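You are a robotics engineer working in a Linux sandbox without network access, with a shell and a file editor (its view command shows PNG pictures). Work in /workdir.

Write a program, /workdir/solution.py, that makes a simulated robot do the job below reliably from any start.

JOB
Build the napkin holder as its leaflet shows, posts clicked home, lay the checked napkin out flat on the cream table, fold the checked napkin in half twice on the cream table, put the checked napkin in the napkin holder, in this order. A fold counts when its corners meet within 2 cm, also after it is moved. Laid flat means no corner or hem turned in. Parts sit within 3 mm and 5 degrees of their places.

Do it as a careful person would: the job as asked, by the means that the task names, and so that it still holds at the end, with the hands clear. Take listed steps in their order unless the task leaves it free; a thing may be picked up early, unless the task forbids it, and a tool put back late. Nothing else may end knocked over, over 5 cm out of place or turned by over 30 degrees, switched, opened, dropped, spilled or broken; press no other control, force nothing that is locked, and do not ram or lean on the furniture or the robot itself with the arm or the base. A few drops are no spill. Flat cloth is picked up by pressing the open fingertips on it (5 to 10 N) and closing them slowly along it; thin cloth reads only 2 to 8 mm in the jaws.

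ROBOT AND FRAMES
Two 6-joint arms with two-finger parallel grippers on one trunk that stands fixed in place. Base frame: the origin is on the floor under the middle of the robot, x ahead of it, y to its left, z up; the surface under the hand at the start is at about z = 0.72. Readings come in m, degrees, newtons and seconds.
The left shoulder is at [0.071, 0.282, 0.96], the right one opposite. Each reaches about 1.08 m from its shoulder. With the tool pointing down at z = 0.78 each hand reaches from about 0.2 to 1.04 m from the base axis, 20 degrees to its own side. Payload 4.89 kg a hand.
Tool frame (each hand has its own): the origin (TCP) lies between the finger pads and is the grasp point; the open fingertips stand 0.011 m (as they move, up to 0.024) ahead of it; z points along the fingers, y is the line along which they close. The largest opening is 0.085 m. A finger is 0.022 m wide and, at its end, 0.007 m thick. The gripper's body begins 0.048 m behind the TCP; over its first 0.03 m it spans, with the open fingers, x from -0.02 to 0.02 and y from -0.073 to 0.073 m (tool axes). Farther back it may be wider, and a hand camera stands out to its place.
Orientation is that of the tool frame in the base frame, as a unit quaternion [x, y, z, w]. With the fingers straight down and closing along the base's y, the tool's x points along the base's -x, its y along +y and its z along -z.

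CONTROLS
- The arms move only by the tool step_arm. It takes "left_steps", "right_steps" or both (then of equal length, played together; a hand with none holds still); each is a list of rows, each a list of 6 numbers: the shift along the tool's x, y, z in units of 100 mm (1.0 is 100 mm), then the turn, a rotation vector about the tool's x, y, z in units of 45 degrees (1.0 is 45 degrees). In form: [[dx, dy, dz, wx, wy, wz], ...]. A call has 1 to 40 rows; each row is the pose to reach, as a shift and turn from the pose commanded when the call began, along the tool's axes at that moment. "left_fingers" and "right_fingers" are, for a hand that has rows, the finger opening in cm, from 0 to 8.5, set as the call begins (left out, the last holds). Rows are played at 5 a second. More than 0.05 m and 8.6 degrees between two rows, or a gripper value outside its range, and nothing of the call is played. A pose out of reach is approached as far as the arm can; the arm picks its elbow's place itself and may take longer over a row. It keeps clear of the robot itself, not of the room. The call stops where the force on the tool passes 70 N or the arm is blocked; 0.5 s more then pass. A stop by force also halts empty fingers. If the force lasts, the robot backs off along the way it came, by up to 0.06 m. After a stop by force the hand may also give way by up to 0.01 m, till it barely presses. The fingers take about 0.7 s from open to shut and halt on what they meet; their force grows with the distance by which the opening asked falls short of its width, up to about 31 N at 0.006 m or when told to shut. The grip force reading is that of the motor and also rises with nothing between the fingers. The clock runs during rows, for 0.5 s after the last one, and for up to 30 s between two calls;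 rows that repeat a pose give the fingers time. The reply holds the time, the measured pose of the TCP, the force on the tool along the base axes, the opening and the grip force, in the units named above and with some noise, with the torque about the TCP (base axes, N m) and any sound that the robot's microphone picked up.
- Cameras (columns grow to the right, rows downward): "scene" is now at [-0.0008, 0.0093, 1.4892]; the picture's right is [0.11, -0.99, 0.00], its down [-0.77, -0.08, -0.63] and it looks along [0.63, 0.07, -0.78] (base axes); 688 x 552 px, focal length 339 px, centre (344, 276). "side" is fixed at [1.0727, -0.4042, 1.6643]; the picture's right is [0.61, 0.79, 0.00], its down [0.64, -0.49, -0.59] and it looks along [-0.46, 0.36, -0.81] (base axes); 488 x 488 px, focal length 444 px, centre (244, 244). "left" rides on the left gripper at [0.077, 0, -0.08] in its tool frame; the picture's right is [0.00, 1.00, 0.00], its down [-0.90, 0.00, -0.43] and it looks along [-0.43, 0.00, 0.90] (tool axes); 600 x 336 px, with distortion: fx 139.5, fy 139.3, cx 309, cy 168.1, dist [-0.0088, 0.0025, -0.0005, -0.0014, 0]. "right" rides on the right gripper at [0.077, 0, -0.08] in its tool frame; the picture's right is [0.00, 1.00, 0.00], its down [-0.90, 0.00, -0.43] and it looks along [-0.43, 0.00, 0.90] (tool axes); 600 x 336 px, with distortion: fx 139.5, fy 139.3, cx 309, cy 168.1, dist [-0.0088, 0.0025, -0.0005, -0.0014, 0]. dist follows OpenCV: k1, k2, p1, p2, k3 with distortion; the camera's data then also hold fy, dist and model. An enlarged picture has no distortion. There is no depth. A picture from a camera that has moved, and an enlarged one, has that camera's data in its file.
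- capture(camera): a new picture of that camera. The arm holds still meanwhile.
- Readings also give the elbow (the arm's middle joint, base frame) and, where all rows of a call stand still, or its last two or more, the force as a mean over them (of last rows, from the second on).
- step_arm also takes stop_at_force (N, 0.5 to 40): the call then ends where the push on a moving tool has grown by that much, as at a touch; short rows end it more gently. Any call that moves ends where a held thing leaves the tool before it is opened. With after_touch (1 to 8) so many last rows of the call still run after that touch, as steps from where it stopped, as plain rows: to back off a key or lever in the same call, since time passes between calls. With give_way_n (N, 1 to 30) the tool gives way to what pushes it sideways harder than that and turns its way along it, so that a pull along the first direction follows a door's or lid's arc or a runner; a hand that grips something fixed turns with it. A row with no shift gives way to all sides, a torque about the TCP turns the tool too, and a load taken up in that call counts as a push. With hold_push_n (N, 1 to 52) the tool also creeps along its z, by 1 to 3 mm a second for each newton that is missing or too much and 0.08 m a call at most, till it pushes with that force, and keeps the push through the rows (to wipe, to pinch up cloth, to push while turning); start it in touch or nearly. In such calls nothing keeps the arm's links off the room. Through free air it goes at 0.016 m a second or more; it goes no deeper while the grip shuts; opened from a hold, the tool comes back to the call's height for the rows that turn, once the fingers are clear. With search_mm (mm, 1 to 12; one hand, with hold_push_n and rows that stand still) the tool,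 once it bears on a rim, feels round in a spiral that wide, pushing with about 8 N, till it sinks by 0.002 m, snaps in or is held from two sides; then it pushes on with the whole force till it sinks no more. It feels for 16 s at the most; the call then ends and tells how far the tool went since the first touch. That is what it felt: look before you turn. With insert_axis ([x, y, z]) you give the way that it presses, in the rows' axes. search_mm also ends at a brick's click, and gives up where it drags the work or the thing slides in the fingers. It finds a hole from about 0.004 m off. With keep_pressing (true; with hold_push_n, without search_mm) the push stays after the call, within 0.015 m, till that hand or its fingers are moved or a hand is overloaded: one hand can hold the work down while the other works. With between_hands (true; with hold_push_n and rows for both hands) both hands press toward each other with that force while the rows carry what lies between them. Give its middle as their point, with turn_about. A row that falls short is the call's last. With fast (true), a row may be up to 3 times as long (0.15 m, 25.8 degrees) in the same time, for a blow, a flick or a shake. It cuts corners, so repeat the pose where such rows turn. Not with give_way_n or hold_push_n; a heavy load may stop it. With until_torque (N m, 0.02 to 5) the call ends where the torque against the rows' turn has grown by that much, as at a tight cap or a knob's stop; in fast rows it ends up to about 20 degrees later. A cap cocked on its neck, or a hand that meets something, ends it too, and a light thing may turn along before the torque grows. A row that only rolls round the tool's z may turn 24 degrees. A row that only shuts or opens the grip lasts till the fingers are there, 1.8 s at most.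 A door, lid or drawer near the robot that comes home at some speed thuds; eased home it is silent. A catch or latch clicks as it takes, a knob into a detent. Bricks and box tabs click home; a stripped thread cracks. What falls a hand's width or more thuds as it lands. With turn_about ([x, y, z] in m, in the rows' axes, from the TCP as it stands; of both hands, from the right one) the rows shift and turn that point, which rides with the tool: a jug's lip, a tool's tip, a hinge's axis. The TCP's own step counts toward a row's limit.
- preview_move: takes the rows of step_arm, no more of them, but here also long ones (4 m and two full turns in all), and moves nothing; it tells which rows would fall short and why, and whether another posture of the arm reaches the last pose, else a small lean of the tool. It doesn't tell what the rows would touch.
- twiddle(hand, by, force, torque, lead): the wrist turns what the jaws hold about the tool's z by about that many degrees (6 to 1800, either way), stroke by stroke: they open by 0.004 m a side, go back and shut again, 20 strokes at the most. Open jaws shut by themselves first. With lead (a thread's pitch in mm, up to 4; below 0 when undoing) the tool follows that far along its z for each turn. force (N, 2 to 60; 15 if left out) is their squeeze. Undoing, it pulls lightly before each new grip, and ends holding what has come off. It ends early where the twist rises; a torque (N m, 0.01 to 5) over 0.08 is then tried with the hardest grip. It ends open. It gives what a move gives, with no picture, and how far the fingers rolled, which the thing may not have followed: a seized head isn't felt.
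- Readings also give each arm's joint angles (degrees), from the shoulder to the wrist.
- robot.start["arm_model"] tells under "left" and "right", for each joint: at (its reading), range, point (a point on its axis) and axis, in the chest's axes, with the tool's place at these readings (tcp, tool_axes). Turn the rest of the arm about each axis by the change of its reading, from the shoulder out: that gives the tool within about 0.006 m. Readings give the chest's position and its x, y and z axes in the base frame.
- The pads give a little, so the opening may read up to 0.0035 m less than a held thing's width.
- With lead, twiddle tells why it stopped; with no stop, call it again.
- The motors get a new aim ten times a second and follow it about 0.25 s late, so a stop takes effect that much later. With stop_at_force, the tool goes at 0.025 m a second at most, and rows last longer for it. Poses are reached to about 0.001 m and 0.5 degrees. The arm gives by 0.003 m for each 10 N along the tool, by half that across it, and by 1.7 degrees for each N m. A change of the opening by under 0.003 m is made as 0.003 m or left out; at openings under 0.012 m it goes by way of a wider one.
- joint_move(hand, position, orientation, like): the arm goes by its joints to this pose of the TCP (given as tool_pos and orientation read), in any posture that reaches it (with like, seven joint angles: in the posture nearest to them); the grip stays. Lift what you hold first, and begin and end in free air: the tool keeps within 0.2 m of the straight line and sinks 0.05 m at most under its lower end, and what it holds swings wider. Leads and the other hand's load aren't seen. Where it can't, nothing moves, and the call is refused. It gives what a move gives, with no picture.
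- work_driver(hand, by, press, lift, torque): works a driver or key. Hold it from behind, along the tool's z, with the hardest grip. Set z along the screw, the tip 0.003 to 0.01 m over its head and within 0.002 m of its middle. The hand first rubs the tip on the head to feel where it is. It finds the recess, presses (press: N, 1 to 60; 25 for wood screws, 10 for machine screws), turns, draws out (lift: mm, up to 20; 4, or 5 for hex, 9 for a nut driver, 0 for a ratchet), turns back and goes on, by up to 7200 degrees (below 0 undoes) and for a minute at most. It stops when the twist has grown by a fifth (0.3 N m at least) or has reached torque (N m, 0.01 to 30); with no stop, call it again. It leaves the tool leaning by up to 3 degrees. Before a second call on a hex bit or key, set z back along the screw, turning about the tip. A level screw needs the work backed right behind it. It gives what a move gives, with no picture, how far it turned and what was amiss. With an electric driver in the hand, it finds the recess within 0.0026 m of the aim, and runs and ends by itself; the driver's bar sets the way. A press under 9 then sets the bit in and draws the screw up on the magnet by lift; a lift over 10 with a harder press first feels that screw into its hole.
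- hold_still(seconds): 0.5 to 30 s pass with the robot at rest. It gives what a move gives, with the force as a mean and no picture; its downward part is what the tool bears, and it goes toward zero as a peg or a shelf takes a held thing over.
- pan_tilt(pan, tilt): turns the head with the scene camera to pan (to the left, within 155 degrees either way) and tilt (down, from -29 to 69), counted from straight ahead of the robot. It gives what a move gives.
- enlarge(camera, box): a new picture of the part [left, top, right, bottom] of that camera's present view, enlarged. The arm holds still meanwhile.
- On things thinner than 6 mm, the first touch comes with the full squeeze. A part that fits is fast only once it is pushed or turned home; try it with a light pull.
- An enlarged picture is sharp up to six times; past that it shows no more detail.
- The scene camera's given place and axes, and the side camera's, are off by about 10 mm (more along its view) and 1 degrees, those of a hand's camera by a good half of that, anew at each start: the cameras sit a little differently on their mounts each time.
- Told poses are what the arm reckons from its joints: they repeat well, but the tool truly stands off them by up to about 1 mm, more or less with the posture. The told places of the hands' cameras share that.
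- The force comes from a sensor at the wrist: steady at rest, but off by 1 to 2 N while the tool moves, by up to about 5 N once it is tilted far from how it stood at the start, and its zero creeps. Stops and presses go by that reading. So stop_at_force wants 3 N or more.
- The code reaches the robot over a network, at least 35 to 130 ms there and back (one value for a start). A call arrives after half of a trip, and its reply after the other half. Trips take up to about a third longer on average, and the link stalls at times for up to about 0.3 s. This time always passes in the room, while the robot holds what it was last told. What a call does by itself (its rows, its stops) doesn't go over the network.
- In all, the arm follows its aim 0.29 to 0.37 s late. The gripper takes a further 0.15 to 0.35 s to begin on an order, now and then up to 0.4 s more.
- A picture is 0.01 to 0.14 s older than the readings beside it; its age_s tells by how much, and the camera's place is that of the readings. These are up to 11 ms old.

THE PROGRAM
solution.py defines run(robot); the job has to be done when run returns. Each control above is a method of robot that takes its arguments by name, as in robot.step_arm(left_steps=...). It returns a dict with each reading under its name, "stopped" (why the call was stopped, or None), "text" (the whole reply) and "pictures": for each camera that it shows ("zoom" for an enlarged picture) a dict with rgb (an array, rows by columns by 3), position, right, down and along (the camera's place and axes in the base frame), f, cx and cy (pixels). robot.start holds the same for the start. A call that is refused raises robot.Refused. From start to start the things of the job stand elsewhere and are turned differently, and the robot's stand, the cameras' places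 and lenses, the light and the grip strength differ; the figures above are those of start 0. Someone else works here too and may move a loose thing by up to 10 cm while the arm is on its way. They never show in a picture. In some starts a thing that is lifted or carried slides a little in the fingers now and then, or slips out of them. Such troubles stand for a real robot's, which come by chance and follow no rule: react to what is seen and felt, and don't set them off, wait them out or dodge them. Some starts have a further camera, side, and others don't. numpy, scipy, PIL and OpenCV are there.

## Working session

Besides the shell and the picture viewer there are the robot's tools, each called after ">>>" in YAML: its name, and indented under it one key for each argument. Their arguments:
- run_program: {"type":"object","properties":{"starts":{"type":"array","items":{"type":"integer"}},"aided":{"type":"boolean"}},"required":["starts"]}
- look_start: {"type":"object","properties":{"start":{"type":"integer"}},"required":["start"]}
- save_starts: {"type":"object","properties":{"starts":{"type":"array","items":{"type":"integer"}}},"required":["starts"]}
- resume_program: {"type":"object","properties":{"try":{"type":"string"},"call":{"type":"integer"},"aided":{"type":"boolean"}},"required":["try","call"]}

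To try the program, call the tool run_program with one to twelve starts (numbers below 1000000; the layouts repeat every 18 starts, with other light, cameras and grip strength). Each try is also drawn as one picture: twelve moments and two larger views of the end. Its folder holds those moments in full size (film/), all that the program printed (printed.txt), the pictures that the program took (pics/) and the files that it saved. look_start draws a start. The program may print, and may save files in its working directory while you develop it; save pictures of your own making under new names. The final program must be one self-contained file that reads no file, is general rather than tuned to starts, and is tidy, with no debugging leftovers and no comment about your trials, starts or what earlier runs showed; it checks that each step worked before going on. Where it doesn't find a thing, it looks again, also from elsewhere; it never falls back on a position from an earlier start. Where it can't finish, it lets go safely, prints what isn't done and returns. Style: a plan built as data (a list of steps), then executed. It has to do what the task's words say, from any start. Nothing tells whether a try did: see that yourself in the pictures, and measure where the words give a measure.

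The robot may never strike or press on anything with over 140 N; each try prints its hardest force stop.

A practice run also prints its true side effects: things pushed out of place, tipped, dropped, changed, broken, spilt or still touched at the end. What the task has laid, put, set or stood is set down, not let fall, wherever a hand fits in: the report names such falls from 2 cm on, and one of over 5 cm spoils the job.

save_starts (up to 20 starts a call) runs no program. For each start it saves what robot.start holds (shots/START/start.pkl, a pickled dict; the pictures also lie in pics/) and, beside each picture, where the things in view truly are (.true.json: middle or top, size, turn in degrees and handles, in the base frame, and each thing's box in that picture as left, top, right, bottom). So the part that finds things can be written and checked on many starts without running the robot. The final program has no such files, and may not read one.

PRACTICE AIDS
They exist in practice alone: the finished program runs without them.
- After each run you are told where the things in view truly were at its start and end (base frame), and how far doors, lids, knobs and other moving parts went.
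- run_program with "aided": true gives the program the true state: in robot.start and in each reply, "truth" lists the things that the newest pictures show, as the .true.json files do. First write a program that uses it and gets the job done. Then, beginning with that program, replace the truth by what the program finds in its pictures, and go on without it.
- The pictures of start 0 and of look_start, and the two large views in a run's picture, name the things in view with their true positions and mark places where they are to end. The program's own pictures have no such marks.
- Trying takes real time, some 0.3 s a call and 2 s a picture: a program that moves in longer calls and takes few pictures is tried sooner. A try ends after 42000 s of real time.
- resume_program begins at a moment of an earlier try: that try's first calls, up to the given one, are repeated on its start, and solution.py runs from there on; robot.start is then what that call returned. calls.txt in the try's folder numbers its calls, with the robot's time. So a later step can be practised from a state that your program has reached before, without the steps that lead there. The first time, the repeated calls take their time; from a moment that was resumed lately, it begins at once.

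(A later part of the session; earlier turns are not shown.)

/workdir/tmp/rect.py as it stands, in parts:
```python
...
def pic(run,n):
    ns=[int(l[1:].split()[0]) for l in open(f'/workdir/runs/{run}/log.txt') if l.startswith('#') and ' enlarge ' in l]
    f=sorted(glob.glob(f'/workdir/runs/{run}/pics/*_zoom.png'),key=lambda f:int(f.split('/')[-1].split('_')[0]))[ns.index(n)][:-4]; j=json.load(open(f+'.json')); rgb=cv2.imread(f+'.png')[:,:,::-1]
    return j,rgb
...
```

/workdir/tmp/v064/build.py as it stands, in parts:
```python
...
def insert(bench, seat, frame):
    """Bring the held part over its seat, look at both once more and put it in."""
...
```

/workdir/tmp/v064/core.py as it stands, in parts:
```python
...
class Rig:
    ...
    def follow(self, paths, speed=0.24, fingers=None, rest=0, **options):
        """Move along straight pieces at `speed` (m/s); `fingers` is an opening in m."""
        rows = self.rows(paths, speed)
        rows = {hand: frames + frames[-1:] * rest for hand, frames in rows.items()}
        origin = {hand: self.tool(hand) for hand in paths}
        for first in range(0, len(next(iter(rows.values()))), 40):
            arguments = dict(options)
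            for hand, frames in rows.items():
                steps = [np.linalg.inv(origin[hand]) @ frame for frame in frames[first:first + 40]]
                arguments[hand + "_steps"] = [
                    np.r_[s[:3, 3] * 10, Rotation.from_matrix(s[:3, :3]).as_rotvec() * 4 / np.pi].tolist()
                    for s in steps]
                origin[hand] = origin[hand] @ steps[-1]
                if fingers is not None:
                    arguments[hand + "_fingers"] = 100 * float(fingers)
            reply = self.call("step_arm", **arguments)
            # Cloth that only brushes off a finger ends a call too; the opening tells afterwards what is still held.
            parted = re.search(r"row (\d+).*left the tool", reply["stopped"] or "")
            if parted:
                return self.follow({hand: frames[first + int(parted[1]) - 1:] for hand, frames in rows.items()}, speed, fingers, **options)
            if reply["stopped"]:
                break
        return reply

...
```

```bash
cd /workdir; for s in 109 112 114; do echo == $s; awk '/STEP fold the napkin in half again/{on=1} on' runs/064_start$s/log.txt | grep -E '>> (STEP|pinch|shut|hang|down|in |cloth|tent)' | cut -c1-190 | awk '!(($2=="shut"||$2=="hang"||$2=="tent"||$2=="in") && p==$2) {print} {p=$2}' | head -22; done
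```

```text
== 109
   >> STEP fold the napkin in half again 2898
   >> tent o 0.0241 [[865, -61, 5], [865, -58, 1], [570, -60, 1], [570, -64, 7]] d [5, 295, 7, 295, 295, 295] tool []
   >> pinch [(0.003, 31.9), (0.003, 31.8)]
   >> shut o 0.003 [[853, -61, 5], [855, -57, 1], [575, -58, 1], [575, -62, 8]] d [6, 280, 8, 278, 278, 280] tool []
   >> hang o 0.003 [[724, -61, 41], [717, -53, 37], [707, -55, 39], [698, -62, 41]] d [11, 10, 12, 26, 18, 21] tool []
   >> down o 0.003 [[643, -57, 1], [635, -49, 2], [635, -56, 3], [635, -58, 10]] d [11, 7, 7, 12, 8, 12] tool []
   >> cloth 87 #589 a=0.246 box=0.170x0.168 open=0.25 top=0.746  d=[12, 7, 7, 12, 8, 12] z=[1, 2, 3, 10]
   >> STEP put the napkin in the holder 3231
   >> cloth 92 #627 a=0.255 box=0.173x0.170 open=0.25 top=0.746  d=[12, 7, 7, 12, 8, 12] z=[1, 2, 3, 10]
   >> pinch [(0.0085, 11.3), (0.0056, 27.4)]
   >> shut o 0.0085 [[642, -61, 1], [633, -52, 2], [634, -59, 2], [634, -61, 10]] d [13, 7, 8, 12, 8, 12] tool []
   >> STEP put the napkin in the holder 3572
   >> cloth 93 #652 a=0.240 box=0.168x0.163 open=0.25 top=0.753  d=[10, 7, 9, 11, 6, 13] z=[1, 2, 2, 10]
   >> cloth 95 #658 a=0.242 box=0.167x0.164 open=0.25 top=0.753  d=[10, 7, 9, 11, 6, 13] z=[1, 2, 2, 10]
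   >> pinch [(0.0033, 32.2), (0.0063, 17.5)]
   >> shut o 0.0033 [[634, -54, 1], [628, -46, 2], [628, -52, 2], [628, -55, 10]] d [10, 6, 9, 11, 6, 12] tool []
   >> STEP put the napkin in the holder 3880
   >> cloth 96 #683 a=0.238 box=0.169x0.162 open=0.24 top=0.756  d=[10, 7, 9, 10, 5, 13] z=[1, 2, 2, 10]
   >> cloth 98 #689 a=0.238 box=0.168x0.161 open=0.24 top=0.756  d=[10, 7, 9, 10, 5, 13] z=[1, 2, 2, 10]
   >> pinch [(0.0033, 31.4), (0.007, 12.1)]
   >> shut o 0.0033 [[629, -54, 1], [625, -47, 2], [625, -53, 2], [627, -57, 9]] d [8, 6, 8, 9, 4, 12] tool []
   >> STEP put the napkin in the holder 4174
== 112
   >> STEP fold the napkin in half again 3396
   >> tent o 0.0252 [[481, -86, 1], [487, -89, 2], [786, -88, 2], [780, -90, 3]] d [7, 299, 6, 299, 305, 293] tool []
   >> pinch [(0.0029, 35.4), (0.0029, 35.6)]
   >> shut o 0.0029 [[502, -104, 1], [505, -102, 2], [781, -87, 4], [780, -87, 3]] d [4, 276, 1, 279, 280, 275] tool []
   >> hang o 0.0029 [[645, -83, 23], [632, -90, 35], [654, -88, 30], [649, -84, 25]] d [19, 23, 8, 5, 12, 21] tool []
   >> down o 0.0029 [[493, -39, 1], [499, -39, 4], [502, -39, 2], [492, -31, 1]] d [7, 4, 13, 8, 9, 11] tool []
   >> cloth 86 #655 a=0.263 box=0.173x0.170 open=0.26 top=0.744  d=[7, 4, 12, 8, 8, 11] z=[1, 5, 2, 1]
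   >> STEP put the napkin in the holder 3592
   >> cloth 89 #676 a=0.263 box=0.174x0.170 open=0.26 top=0.744  d=[7, 4, 12, 8, 8, 11] z=[1, 5, 2, 1]
   >> pinch [(0.0031, 36.1), (0.0088, 34.9)]
   >> shut o 0.0031 [[484, -34, 1], [493, -32, 4], [493, -37, 2], [485, -29, 1]] d [10, 5, 11, 5, 10, 9] tool []
   >> STEP put the napkin in the holder 3786
   >> cloth 90 #698 a=0.252 box=0.169x0.168 open=0.26 top=0.745  d=[10, 6, 11, 5, 9, 9] z=[1, 5, 2, 1]
   >> cloth 92 #704 a=0.252 box=0.169x0.168 open=0.26 top=0.745  d=[10, 6, 11, 5, 9, 9] z=[1, 5, 2, 1]
   >> pinch [(0.0083, 27.5), (0.0029, 35.7)]
   >> shut o 0.0083 [[481, -43, 1], [494, -40, 5], [487, -45, 2], [480, -38, 1]] d [14, 9, 10, 5, 6, 15] tool []
   >> STEP put the napkin in the holder 3941
   >> cloth 93 #726 a=0.245 box=0.171x0.167 open=0.25 top=0.746  d=[15, 11, 9, 3, 7, 15] z=[1, 6, 2, 1]
   >> cloth 95 #732 a=0.246 box=0.171x0.168 open=0.25 top=0.746  d=[15, 11, 9, 3, 7, 15] z=[1, 6, 2, 1]
   >> pinch [(0.0023, 35.3), (0.0091, 36.0)]
   >> shut o 0.0023 [[472, -42, 1], [487, -40, 6], [478, -46, 2], [472, -40, 1]] d [16, 12, 9, 2, 7, 16] tool []
   >> STEP put the napkin in the holder 4110
== 114
   >> STEP fold the napkin in half again 3410
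   >> tent o 0.0259 [[797, -27, 3], [793, -23, 1], [501, -32, 1], [507, -34, 2]] d [6, 292, 6, 290, 296, 286] tool []
   >> pinch [(0.0023, 42.7), (0.0023, 43.3)]
   >> shut o 0.0023 [[790, -30, 2], [792, -22, 1], [501, -31, 1], [507, -33, 2]] d [8, 291, 6, 283, 289, 285] tool []
   >> hang o 0.0023 [[658, -27, 29], [657, -16, 27], [642, -27, 25], [635, -28, 36]] d [11, 19, 13, 24, 16, 27] tool []
   >> down o 0.0023 [[544, -28, 1], [536, -13, 5], [535, -26, 3], [543, -27, 4]] d [17, 13, 8, 3, 9, 16] tool []
   >> cloth 86 #631 a=0.263 box=0.173x0.170 open=0.25 top=0.743  d=[16, 12, 8, 3, 9, 15] z=[1, 4, 3, 4]
   >> STEP put the napkin in the holder 3562
   >> cloth 89 #652 a=0.264 box=0.172x0.170 open=0.25 top=0.743  d=[16, 12, 8, 3, 9, 15] z=[1, 4, 3, 4]
   >> pinch [(0.0059, 26.8), (0.0032, 38.4)]
   >> shut o 0.0059 [[534, -26, 1], [526, -10, 4], [527, -21, 3], [545, -25, 4]] d [18, 11, 18, 11, 9, 24] tool []
   >> STEP put the napkin in the holder 3744
   >> cloth 90 #674 a=0.252 box=0.173x0.166 open=0.25 top=0.746  d=[19, 12, 18, 13, 8, 24] z=[1, 4, 3, 5]
   >> cloth 92 #680 a=0.253 box=0.172x0.167 open=0.25 top=0.746  d=[19, 12, 18, 13, 8, 24] z=[1, 4, 3, 5]
   >> pinch [(0.0029, 28.0), (0.0068, 15.7)]
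   >> shut o 0.0029 [[530, -31, 1], [521, -13, 4], [524, -24, 3], [550, -27, 6]] d [20, 11, 26, 21, 9, 32] tool []
   >> STEP put the napkin in the holder 4046
   >> cloth 93 #705 a=0.244 box=0.167x0.167 open=0.24 top=0.746  d=[21, 11, 28, 22, 10, 34] z=[1, 4, 3, 6]
   >> cloth 95 #711 a=0.245 box=0.168x0.168 open=0.24 top=0.746  d=[21, 11, 28, 22, 10, 34] z=[1, 4, 3, 6]
   >> pinch [(0.0023, 42.6), (0.0043, 34.8)]
   >> shut o 0.0023 [[530, -40, 1], [520, -23, 4], [523, -33, 3], [552, -35, 6]] d [20, 10, 29, 23, 10, 34] tool []
   >> hang o 0.0023 [[483, -338, 16], [481, -331, 31], [476, -322, 30], [484, -324, 47]] d [17, 10, 19, 34, 22, 18] tool []
```

```bash
cd /workdir; ls runs/064_start109/ | grep -E '^s[0-9]+' | tail -40 | tr '\n' ' '; echo; ls runs/064_start112/ | grep -E '^s[0-9]+' | tail -30 | tr '\n' ' '; cat mont.py
```

```text
s422r_laid.jpg s459s_hang.jpg s460_hang.png s462l_laid.jpg s463r_laid.jpg s500s_hang.jpg s501_hang.png s503l_laid.jpg s504r_laid.jpg s536l_tent.jpg s537r_tent.jpg s544l_shut.jpg s545r_shut.jpg s548l_hang.jpg s550l_down.jpg s568l_tent.jpg s569r_tent.jpg s576l_shut.jpg s577r_shut.jpg s580l_hang.jpg s581r_hang.jpg s583l_down.jpg s641l_shut.jpg s642r_shut.jpg s672l_shut.jpg s673r_shut.jpg s703l_shut.jpg s704r_shut.jpg s731l_shut.jpg s732r_shut.jpg s762l_shut.jpg s763r_shut.jpg s793l_shut.jpg s794r_shut.jpg s821l_shut.jpg s822r_shut.jpg s824l_hang.jpg s825r_hang.jpg s827l_in.jpg s828r_in.jpg 
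s515r_laid.jpg s607l_tent.jpg s608r_tent.jpg s612l_shut.jpg s613r_shut.jpg s616l_hang.jpg s618l_down.jpg s637l_tent.jpg s638r_tent.jpg s642l_shut.jpg s643r_shut.jpg s646l_hang.jpg s647r_hang.jpg s649l_down.jpg s687l_shut.jpg s688r_shut.jpg s715l_shut.jpg s716r_shut.jpg s743l_shut.jpg s744r_shut.jpg s771l_shut.jpg s772r_shut.jpg s799l_shut.jpg s800r_shut.jpg s827l_shut.jpg s828r_shut.jpg s830l_hang.jpg s831r_hang.jpg s833l_in.jpg s834r_in.jpg #!/usr/bin/env python3
"""mont.py out cols scale files..."""
import sys,cv2,numpy as np,os
out,cols,sc=sys.argv[1],int(sys.argv[2]),float(sys.argv[3])
ims=[]
for f in sys.argv[4:]:
    i=cv2.imread(f); i=cv2.resize(i,None,fx=sc,fy=sc,interpolation=cv2.INTER_AREA)
    cv2.putText(i,os.path.basename(f)[:-4],(3,14),0,0.45,(0,0,255),1); ims.append(i)
W=max(i.shape[1] for i in ims); rows=[]
for k in range(0,len(ims),cols):
    g=ims[k:k+cols]; H=max(i.shape[0] for i in g); r=np.zeros((H,W*cols,3),np.uint8)
    for j,i in enumerate(g): r[:i.shape[0],j*W:j*W+i.shape[1]]=i
    rows.append(r)
cv2.imwrite('/workdir/tmp/'+out+'.png',np.vstack(rows))
```

```bash
cd /workdir; a=runs/064_start109; b=runs/064_start112; c=runs/064_start114; ./mont.py m1 4 0.75 $a/s580l_hang.jpg $a/s583l_down.jpg $a/s641l_shut.jpg $a/s642r_shut.jpg $b/s646l_hang.jpg $b/s649l_down.jpg $b/s687l_shut.jpg $b/s688r_shut.jpg $a/s821l_shut.jpg $a/s822r_shut.jpg $a/s824l_hang.jpg $a/s825r_hang.jpg
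```

```text
(no output)
```

View /workdir/tmp/m1.png

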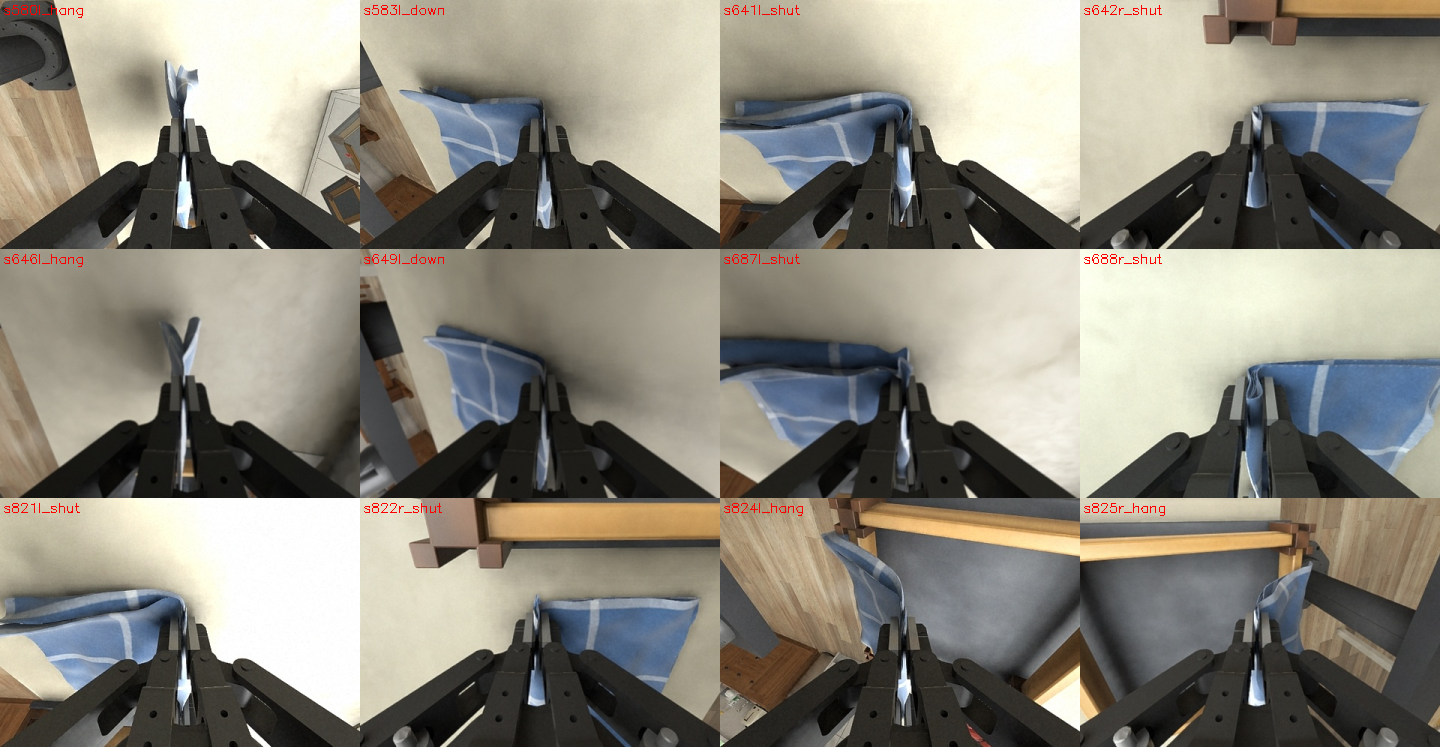

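```bash
cd /workdir; for s in 109 112 114; do echo == $s; n=$(grep -n 'hang o' runs/064_start$s/log.txt | tail -1 | cut -d: -f1); sed -n "$((n-22)),$((n+12))p" runs/064_start$s/log.txt | grep -v enlarge | sed 's/_steps//g; s/step_arm//' | cut -c1-260; done
```

```text
== 109
   >> fold [('l', [0.766, 0.072], -90, 15), ('r', [0.766, -0.05], 90, 3)]
   >> plan 1.14 spin 0 way 0
#811 t=1795.7 real=4893  {'left': 12, 'left_fingers': 5.800000000000001} | l [0.7661, 0.1911, 0.8836] F[-0.2, 1.0, -1.3] o=0.0585 g=0.1 
#812 t=1800.6 real=4896  {'right': 16, 'right_fingers': 5.800000000000001} | r [0.766, -0.1727, 0.8804] F[-0.3, -1.6, -1.9] o=0.0581 g=0.0 
#813 t=1803.2 real=4898  {'left': 5, 'right': 5} | l [0.7655, 0.0724, 0.8428] F[-0.2, 0.6, -0.9] o=0.0585 g=0.1 | r [0.7647, -0.0488, 0.8411] F[-0.2, -2.0, -1.1] o=0.0581 g=0.0 
   >> unmoved 0 45
#815 t=1804.8 real=4899  {'left': 4, 'right': 4} | l [0.7655, 0.0722, 0.7683] F[-0.3, 0.4, -1.1] o=0.0585 g=0.0 | r [0.7658, -0.0509, 0.7665] F[0.0, -1.5, -1.0] o=0.0581 g=0.1 
#816 t=1806.7 real=4901  {'stop_at_force': 6, 'left': 5, 'right': 5} | l [0.7656, 0.0717, 0.7453] F[-0.6, 0.1, -1.0] o=0.0585 g=0.0 | r [0.7656, -0.0506, 0.7433] F[-0.2, -1.6, -0.5] o=0.0581 g=0.1 
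#817 t=1808.2 real=4908  {'hold_push_n': 14, 'left': 4, 'right': 4} | l [0.7669, 0.0702, 0.7414] F[1.6, 5.7, 11.7] o=0.0599 g=4.2 | r [0.7661, -0.0502, 0.7405] F[0.3, -2.4, 13.5] o=0.0596 g=4.3 
#818 t=1813.2 real=4946  {'hold_push_n': 14, 'left': 21, 'left_fingers': 0.8, 'right': 21, 'right_fingers': 0.8} | l [0.7389, 0.0698, 0.747] F[4.0, -0.8, 14.7] o=0.0089 g=3.0 | r [0.7387, -0.0495, 0.7463] F[3.5, -0.5, 14.8] o=0.0059 g=2.6 
#819 t=1814.1 real=4953  {'left': 1, 'right': 1} | l [0.7365, 0.0692, 0.7475] F[0.8, -0.2, 1.5] o=0.0078 g=1.0 | r [0.7357, -0.0502, 0.7471] F[1.0, -0.7, 0.9] o=0.0059 g=1.5 
#820 t=1816.0 real=4969  {'left': 4, 'left_fingers': 0.0, 'right': 4, 'right_fingers': 0.0} | l [0.7364, 0.069, 0.7474] F[0.6, -1.1, 1.5] o=0.0033 g=25.7 | r [0.7359, -0.0498, 0.747] F[1.2, -0.6, 2.0] o=0.003 g=31.9 
   >> pinch [(0.0033, 25.7), (0.003, 31.9)]
   >> shut o 0.0033 [[611, -68, 2], [608, -62, 2], [609, -66, 2], [615, -71, 8]] d [7, 4, 10, 8, 3, 13] tool []
   >> shut o 0.003 [[611, -68, 2], [608, -62, 2], [609, -66, 2], [615, -71, 8]] d [7, 4, 10, 8, 3, 13] tool []
#823 t=1825.0 real=5045  {'left': 40, 'right': 40} | l [0.6227, -0.1718, 0.8502] F[-1.2, -0.9, -1.5] o=0.0033 g=25.2 | r [0.6231, -0.2914, 0.8502] F[0.1, -1.4, -1.1] o=0.003 g=31.7 
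   >> hang o 0.0033 [[524, -289, 1], [516, -284, 5], [525, -311, 29], [515, -317, 41]] d [10, 37, 17, 50, 36, 49] tool []
   >> hang o 0.003 [[524, -289, 1], [516, -284, 5], [526, -311, 29], [515, -317, 41]] d [10, 37, 17, 50, 36, 49] tool []
#826 t=1831.0 real=5101  {'stop_at_force': 15, 'left': 26, 'right': 26} | l [0.714, -0.1722, 0.7683] F[-0.3, 0.5, -1.0] o=0.0033 g=25.3 | r [0.7138, -0.2914, 0.7674] F[-0.3, -1.4, -1.3] o=0.003 g=32.3 
   >> in o 0.0033 [[562, -288, 16], [563, -284, 18], [588, -312, 13], [591, -315, 19]] d [5, 38, 7, 40, 36, 42] tool []
   >> in o 0.003 [[562, -288, 16], [563, -284, 18], [588, -312, 13], [591, -315, 19]] d [5, 38, 7, 40, 36, 42] tool []
#829 t=1834.0 real=5118  {'left': 4, 'left_fingers': 2.1999999999999997, 'right': 4, 'right_fingers': 2.1999999999999997} | l [0.7131, -0.1723, 0.7683] F[-0.1, 0.7, -1.1] o=0.0226 g=0.0 | r [0.7138, -0.2913, 0.7674] F[-0.4, -1.5, -1.6] o=0.0218 g=0.1 
#830 t=1836.1 real=5124  {'left': 7, 'right': 7} | l [0.7314, -0.1728, 0.8857] F[-0.5, 0.5, -1.5] o=0.0226 g=0.0 | r [0.7306, -0.2917, 0.884] F[-0.1, -1.9, -1.9] o=0.0218 g=0.0 
#831 t=1838.0 real=5126  {'left': 5, 'right': 5} | l [0.6858, -0.0526, 0.96] F[-0.2, 0.1, -1.4] o=0.0226 g=0.0 | r [0.6714, -0.3829, 0.9602] F[0.2, -1.3, -1.7] o=0.0218 g=0.0 
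#832 t=1842.5 real=5129  {'left': 19} | l [0.3268, 0.7482, 1.0777] F[-0.8, 0.4, -1.2] o=0.0226 g=0.0 
#833 t=1845.5 real=5131  {'right': 11, 'right_fingers': 8.5} | r [0.7051, -0.2338, 1.0624] F[0.3, -1.8, -1.8] o=0.0851 g=0.0 
   >> cloth 111 #834 a=0.261 box=0.187x0.174 open=0.26 top=0.762  d=[4, 36, 9, 38, 33, 40] z=[16, 18, 13, 21]
== 112
   >> fold [('l', [0.605, 0.097], -91, 15), ('r', [0.602, -0.025], 89, 3)]
   >> plan 1.01 spin 1 way 0
#817 t=1617.6 real=4427  {'left': 12, 'left_fingers': 5.800000000000001} | l [0.605, 0.2171, 0.8836] F[-1.2, 0.6, -0.4] o=0.058 g=0.1 
#818 t=1621.3 real=4430  {'right': 15, 'right_fingers': 5.800000000000001} | r [0.6027, -0.1456, 0.8804] F[0.3, -1.6, -1.2] o=0.058 g=0.0 
#819 t=1622.9 real=4431  {'left': 5, 'right': 5} | l [0.6048, 0.0964, 0.8429] F[-0.7, 0.5, -1.2] o=0.058 g=0.1 | r [0.6029, -0.0252, 0.8422] F[-0.2, -0.5, -0.7] o=0.058 g=0.1 
   >> unmoved 0 46
#821 t=1624.5 real=4432  {'left': 4, 'right': 4} | l [0.6058, 0.0976, 0.7688] F[-1.3, 0.4, -1.1] o=0.058 g=0.1 | r [0.6028, -0.0249, 0.7664] F[0.3, -0.5, -0.4] o=0.058 g=0.0 
#822 t=1626.2 real=4435  {'stop_at_force': 6, 'left': 5, 'right': 5} | l [0.6058, 0.0968, 0.7458] F[-1.2, 0.3, 0.0] o=0.058 g=0.2 | r [0.6025, -0.0258, 0.7431] F[0.4, -0.8, -0.7] o=0.058 g=0.0 
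#823 t=1627.6 real=4442  {'hold_push_n': 14, 'left': 4, 'right': 4} | l [0.6068, 0.0955, 0.7424] F[1.3, 4.7, 13.0] o=0.0595 g=4.8 | r [0.6031, -0.026, 0.7399] F[-0.7, -0.8, 14.2] o=0.0595 g=4.7 
#824 t=1632.5 real=4478  {'hold_push_n': 14, 'left': 21, 'left_fingers': 0.8, 'right': 21, 'right_fingers': 0.8} | l [0.5788, 0.0958, 0.7479] F[3.1, -1.1, 14.9] o=0.0075 g=6.1 | r [0.5753, -0.0249, 0.7457] F[3.3, 0.1, 14.4] o=0.0091 g=5.9 
#825 t=1633.4 real=4485  {'left': 1, 'right': 1} | l [0.576, 0.0959, 0.7494] F[-1.0, -0.1, -0.8] o=0.006 g=1.4 | r [0.5731, -0.0248, 0.7472] F[1.0, -0.7, 0.1] o=0.0081 g=1.2 
#826 t=1635.5 real=4500  {'left': 4, 'left_fingers': 0.0, 'right': 4, 'right_fingers': 0.0} | l [0.576, 0.0958, 0.7498] F[-1.3, -1.2, 0.4] o=0.0023 g=35.6 | r [0.5731, -0.0246, 0.7475] F[0.5, 0.2, 0.3] o=0.0039 g=29.4 
   >> pinch [(0.0023, 35.6), (0.0039, 29.4)]
   >> shut o 0.0023 [[437, -34, 2], [460, -33, 6], [439, -43, 1], [436, -37, 1]] d [23, 24, 7, 3, 9, 25] tool []
   >> shut o 0.0039 [[437, -34, 2], [460, -33, 6], [439, -43, 1], [436, -37, 1]] d [23, 24, 7, 3, 9, 25] tool []
#829 t=1644.1 real=4560  {'left': 39, 'right': 39} | l [0.5568, -0.1986, 0.851] F[-2.0, 0.0, -2.6] o=0.0023 g=35.5 | r [0.5561, -0.3198, 0.8506] F[1.3, 0.0, -0.9] o=0.0039 g=29.1 
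   >> hang o 0.0023 [[445, -322, 16], [457, -324, 46], [441, -328, 0], [451, -344, 23]] d [32, 49, 30, 24, 18, 31] tool []
   >> hang o 0.0039 [[444, -322, 16], [456, -324, 46], [441, -328, 0], [450, -344, 23]] d [32, 49, 29, 24, 17, 31] tool []
#832 t=1650.2 real=4619  {'stop_at_force': 15, 'left': 26, 'right': 26} | l [0.6464, -0.1997, 0.7703] F[-1.0, 0.4, -0.1] o=0.0023 g=35.3 | r [0.6455, -0.3203, 0.7667] F[0.2, -0.1, -0.7] o=0.0039 g=29.3 
   >> in o 0.0023 [[502, -319, 14], [532, -321, 16], [485, -328, 13], [510, -342, 13]] d [30, 48, 29, 24, 19, 31] tool []
   >> in o 0.0039 [[502, -319, 14], [532, -321, 16], [485, -328, 13], [510, -342, 13]] d [30, 48, 29, 24, 19, 31] tool []
#835 t=1652.2 real=4630  {'left': 4, 'left_fingers': 2.1999999999999997, 'right': 4, 'right_fingers': 2.1999999999999997} | l [0.6465, -0.1999, 0.7693] F[-0.3, 0.6, -0.8] o=0.0224 g=0.1 | r [0.6457, -0.3205, 0.7659] F[0.3, -0.2, -1.3] o=0.0221 g=0.0 
#836 t=1654.3 real=4634  {'left': 7, 'right': 7} | l [0.6637, -0.2004, 0.8862] F[-0.7, 0.9, -1.3] o=0.0224 g=0.0 | r [0.6643, -0.3205, 0.8851] F[-0.1, 0.1, -1.1] o=0.0221 g=0.0 
#837 t=1656.0 real=4636  {'left': 5, 'right': 5} | l [0.6226, -0.0768, 0.9593] F[-1.3, 0.0, -1.2] o=0.0224 g=0.1 | r [0.6049, -0.4111, 0.9591] F[-0.2, -0.5, -1.6] o=0.0221 g=0.0 
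#838 t=1660.5 real=4639  {'left': 19} | l [0.3314, 0.7501, 1.0816] F[-0.1, 0.9, -1.0] o=0.0224 g=0.2 
#839 t=1663.3 real=4640  {'right': 11, 'right_fingers': 8.5} | r [0.6335, -0.2631, 1.0589] F[-0.5, -1.0, -1.4] o=0.0853 g=0.1 
   >> cloth 105 #840 a=0.274 box=0.183x0.182 open=0.27 top=0.758  d=[29, 47, 30, 25, 19, 29] z=[14, 16, 13, 13]
== 114
   >> fold [('l', [0.679, 0.111], -91, 15), ('r', [0.677, -0.011], 89, 3)]
   >> plan 1.03 spin -1 way -2
#712 t=1415.7 real=4067  {'left': 12, 'left_fingers': 5.800000000000001} | l [0.6793, 0.2296, 0.8819] F[-1.5, 0.7, 1.3] o=0.058 g=0.0 
#713 t=1419.7 real=4069  {'right': 16, 'right_fingers': 5.800000000000001} | r [0.678, -0.1312, 0.8833] F[0.7, -1.1, 1.2] o=0.0583 g=0.1 
#714 t=1421.5 real=4071  {'left': 5, 'right': 5} | l [0.6781, 0.1104, 0.8442] F[-1.2, 1.1, 1.0] o=0.058 g=0.1 | r [0.6767, -0.012, 0.8407] F[1.3, -0.9, 0.1] o=0.0583 g=0.0 
   >> unmoved 1 45
#716 t=1424.0 real=4073  {'left': 4, 'right': 4} | l [0.6784, 0.1113, 0.7688] F[-1.3, 1.7, 1.3] o=0.058 g=0.1 | r [0.6764, -0.011, 0.7666] F[1.4, -0.6, 0.5] o=0.0583 g=0.0 
#717 t=1425.8 real=4075  {'stop_at_force': 6, 'left': 5, 'right': 5} | l [0.6786, 0.1109, 0.7454] F[-1.0, 0.3, 0.7] o=0.058 g=0.1 | r [0.6763, -0.0124, 0.743] F[1.2, -0.1, 0.4] o=0.0583 g=0.1 
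#718 t=1427.3 real=4083  {'hold_push_n': 14, 'left': 4, 'right': 4} | l [0.6793, 0.11, 0.7419] F[0.8, 5.4, 11.9] o=0.0592 g=3.0 | r [0.6775, -0.0121, 0.7402] F[-0.6, -2.6, 14.2] o=0.0596 g=4.2 
#719 t=1432.2 real=4120  {'hold_push_n': 14, 'left': 21, 'left_fingers': 0.8, 'right': 21, 'right_fingers': 0.8} | l [0.6516, 0.1103, 0.7472] F[2.5, 0.2, 13.9] o=0.0059 g=4.1 | r [0.649, -0.0101, 0.7461] F[4.8, -0.7, 13.2] o=0.0088 g=2.1 
#720 t=1433.1 real=4127  {'left': 1, 'right': 1} | l [0.6492, 0.1105, 0.7488] F[-0.7, 1.0, 1.3] o=0.0049 g=1.0 | r [0.6471, -0.0112, 0.747] F[1.4, -0.2, 2.2] o=0.0079 g=0.5 
#721 t=1435.0 real=4140  {'left': 4, 'left_fingers': 0.0, 'right': 4, 'right_fingers': 0.0} | l [0.6493, 0.1103, 0.7493] F[-0.8, 1.1, 1.7] o=0.0023 g=42.6 | r [0.6471, -0.011, 0.7474] F[1.1, -0.4, 1.8] o=0.0043 g=34.8 
   >> pinch [(0.0023, 42.6), (0.0043, 34.8)]
   >> shut o 0.0023 [[530, -40, 1], [520, -23, 4], [523, -33, 3], [552, -35, 6]] d [20, 10, 29, 23, 10, 34] tool []
   >> shut o 0.0043 [[530, -40, 1], [520, -23, 4], [523, -33, 3], [552, -35, 6]] d [20, 10, 29, 23, 10, 34] tool []
#724 t=1444.1 real=4212  {'left': 40, 'right': 40} | l [0.5833, -0.1818, 0.8529] F[-1.0, 1.5, 0.3] o=0.0023 g=42.2 | r [0.581, -0.3041, 0.8478] F[0.4, -0.2, 1.6] o=0.0043 g=34.4 
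   >> hang o 0.0023 [[483, -338, 16], [481, -331, 31], [476, -322, 30], [484, -324, 47]] d [17, 10, 19, 34, 22, 18] tool []
   >> hang o 0.0043 [[483, -338, 16], [481, -331, 31], [475, -322, 30], [484, -324, 47]] d [17, 11, 19, 34, 23, 18] tool []
#727 t=1450.2 real=4315  {'stop_at_force': 15, 'left': 26, 'right': 26} | l [0.6739, -0.1848, 0.7695] F[-1.6, 1.5, 0.7] o=0.0023 g=42.5 | r [0.67, -0.3062, 0.7669] F[0.2, -0.8, 1.6] o=0.0043 g=34.7 
   >> in o 0.0023 [[541, -345, 16], [555, -340, 18], [548, -329, 19], [563, -330, 19]] d [15, 13, 15, 27, 18, 13] tool []
   >> in o 0.0043 [[541, -345, 16], [555, -340, 18], [548, -329, 19], [563, -330, 19]] d [15, 13, 15, 27, 18, 13] tool []
#730 t=1452.2 real=4338  {'left': 4, 'left_fingers': 2.1999999999999997, 'right': 4, 'right_fingers': 2.1999999999999997} | l [0.6739, -0.1847, 0.7694] F[-1.3, 1.4, 0.7] o=0.0223 g=0.1 | r [0.67, -0.3062, 0.7669] F[0.6, -0.9, 1.2] o=0.0223 g=0.0 
#731 t=1454.4 real=4346  {'left': 7, 'right': 7} | l [0.6907, -0.1856, 0.8857] F[-1.3, -0.3, 0.8] o=0.0223 g=0.0 | r [0.6879, -0.3061, 0.8843] F[0.7, -1.1, -0.2] o=0.0223 g=0.1 
#732 t=1456.1 real=4347  {'left': 5, 'right': 5} | l [0.6481, -0.0636, 0.9603] F[-0.8, 0.8, 1.2] o=0.0223 g=0.0 | r [0.6283, -0.3969, 0.9598] F[0.6, -1.4, 1.0] o=0.0223 g=0.1 
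#733 t=1460.8 real=4350  {'left': 19} | l [0.331, 0.75, 1.0836] F[-0.8, 1.0, 0.4] o=0.0223 g=0.0 
#734 t=1463.7 real=4352  {'right': 11, 'right_fingers': 8.5} | r [0.6583, -0.2469, 1.059] F[1.2, -0.3, -0.1] o=0.0848 g=0.0 
   >> cloth 96 #735 a=0.255 box=0.175x0.174 open=0.25 top=0.756  d=[15, 13, 15, 27, 17, 13] z=[16, 18, 19, 19]
```

```bash
cd /workdir; for s in 109 112 114 108 119; do awk '/STEP put the/{on=1} on' runs/064_start$s/log.txt | grep -B1 -m1 unmoved | cut -c1-120; done; ls runs/064_start109/pics | tail -5;  ls runs/064_start109/pics | wc -l; ls runs/064_start109/film; du -sh runs | tail -1; df -h /workdir | tail -1
```

```text
#631 t=1345.6 real=3315 enlarge {'camera': 'left', 'box': [201, 115, 323, 197]} 
   >> unmoved 0 46
#680 t=1314.7 real=3644 enlarge {'camera': 'left', 'box': [206, 118, 325, 199]} 
   >> unmoved 0 47
#656 t=1278.3 real=3615 enlarge {'camera': 'left', 'box': [185, 110, 321, 198]} 
   >> unmoved 2 46
#625 t=1317.2 real=2901 enlarge {'camera': 'left', 'box': [191, 111, 318, 201]} 
   >> unmoved 0 46
#583 t=1181.1 real=2750 enlarge {'camera': 'left', 'box': [211, 114, 326, 198]} 
   >> unmoved 0 47
891_zoom.png
892_zoom.json
892_zoom.png
899_zoom.json
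899_zoom.png
378
00_0s.png
01_54s.png
02_107s.png
03_186s.png
04_304s.png
05_473s.png
06_654s.png
07_827s.png
08_1021s.png
09_1272s.png
10_1571s.png
11_1850s.png
8.6G	runs
/dev/vda        252G   11G   71G  13% /
```

```bash
cd /workdir; cat tmp/rect.py | head -30; grep -n '1345' runs/064_start109/calls.txt | cut -c1-200; ls runs/064_start109/pics | grep png | sed -n '130,160p' | tr '\n' ' '
```

```text
import sys; sys.path.insert(0,'/workdir')
from st import *
import json
def pic(run,n):
    ns=[int(l[1:].split()[0]) for l in open(f'/workdir/runs/{run}/log.txt') if l.startswith('#') and ' enlarge ' in l]
    f=sorted(glob.glob(f'/workdir/runs/{run}/pics/*_zoom.png'),key=lambda f:int(f.split('/')[-1].split('_')[0]))[ns.index(n)][:-4]; j=json.load(open(f+'.json')); rgb=cv2.imread(f+'.png')[:,:,::-1]
    return j,rgb
def vw(run,n):
    j,rgb=pic(run,n); j=dict(j); j['rgb']=rgb
    return View({k:(np.array(v) if isinstance(v,list) else v) for k,v in j.items()})
def ortho(v,c,half,cell,z):
    p=Plan(c,half,cell,z); return np.nan_to_num(p.draw(v,v.rgb.astype(np.float32)))[::-1,::-1,::-1].astype(np.uint8)
if __name__=='__main__':
    print(pic('064_start113',447)[0])
    a=ortho(vw('064_start113',447),vec(.547,.019,0),.1,.00025,TABLE+.002)
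    b=ortho(vw('064_start113',450),vec(.547,.019,0),.1,.00025,TABLE+.002)
    cv2.imwrite('tmp/out.png',np.hstack([a,b]))
630:630 1345.6 s step_arm
631:631 1345.7 s enlarge
619_zoom.png 625_zoom.png 626_zoom.png 631_zoom.png 632_zoom.png 633_zoom.png 634_zoom.png 637_zoom.png 638_zoom.png 640_zoom.png 646_zoom.png 649_zoom.png 659_zoom.png 667_zoom.png 676_zoom.png 685_zoom.png 690_zoom.png 700_zoom.png 701_zoom.png 711_zoom.png 714_zoom.png 718_zoom.png 722_zoom.png 732_zoom.png 733_zoom.png 743_zoom.png 746_zoom.png 750_zoom.png 754_zoom.png 764_zoom.png 765_zoom.png 
```

```bash
cd /workdir; cat > tmp/pv.py <<'E'
"pv.py out cols scale run:call ..."
import sys; sys.path.insert(0,'/workdir/tmp')
from rect import *
out,cols,sc=sys.argv[1],int(sys.argv[2]),float(sys.argv[3]); ims=[]
for a in sys.argv[4:]:
    r,n=a.split(':'); im=cv2.resize(pic(r.replace('_','_start'),int(n))[1][:,:,::-1].copy(),None,fx=sc,fy=sc,interpolation=cv2.INTER_AREA); cv2.putText(im,a,(3,14),0,.5,(0,0,255),1); ims.append(im)
H=max(i.shape[0] for i in ims); W=max(i.shape[1] for i in ims); R=-(-len(ims)//cols); M=np.zeros((H*R,W*cols,3),np.uint8)
for k,i in enumerate(ims): M[k//cols*H:k//cols*H+i.shape[0],k%cols*W:k%cols*W+i.shape[1]]=i
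cv2.imwrite(f'/workdir/tmp/{out}.png',M)
E
python3 tmp/pv.py m1 3 0.85 064_109:631 064_112:680 064_114:656 064_108:625 064_119:583
```

```text
(no output)
```

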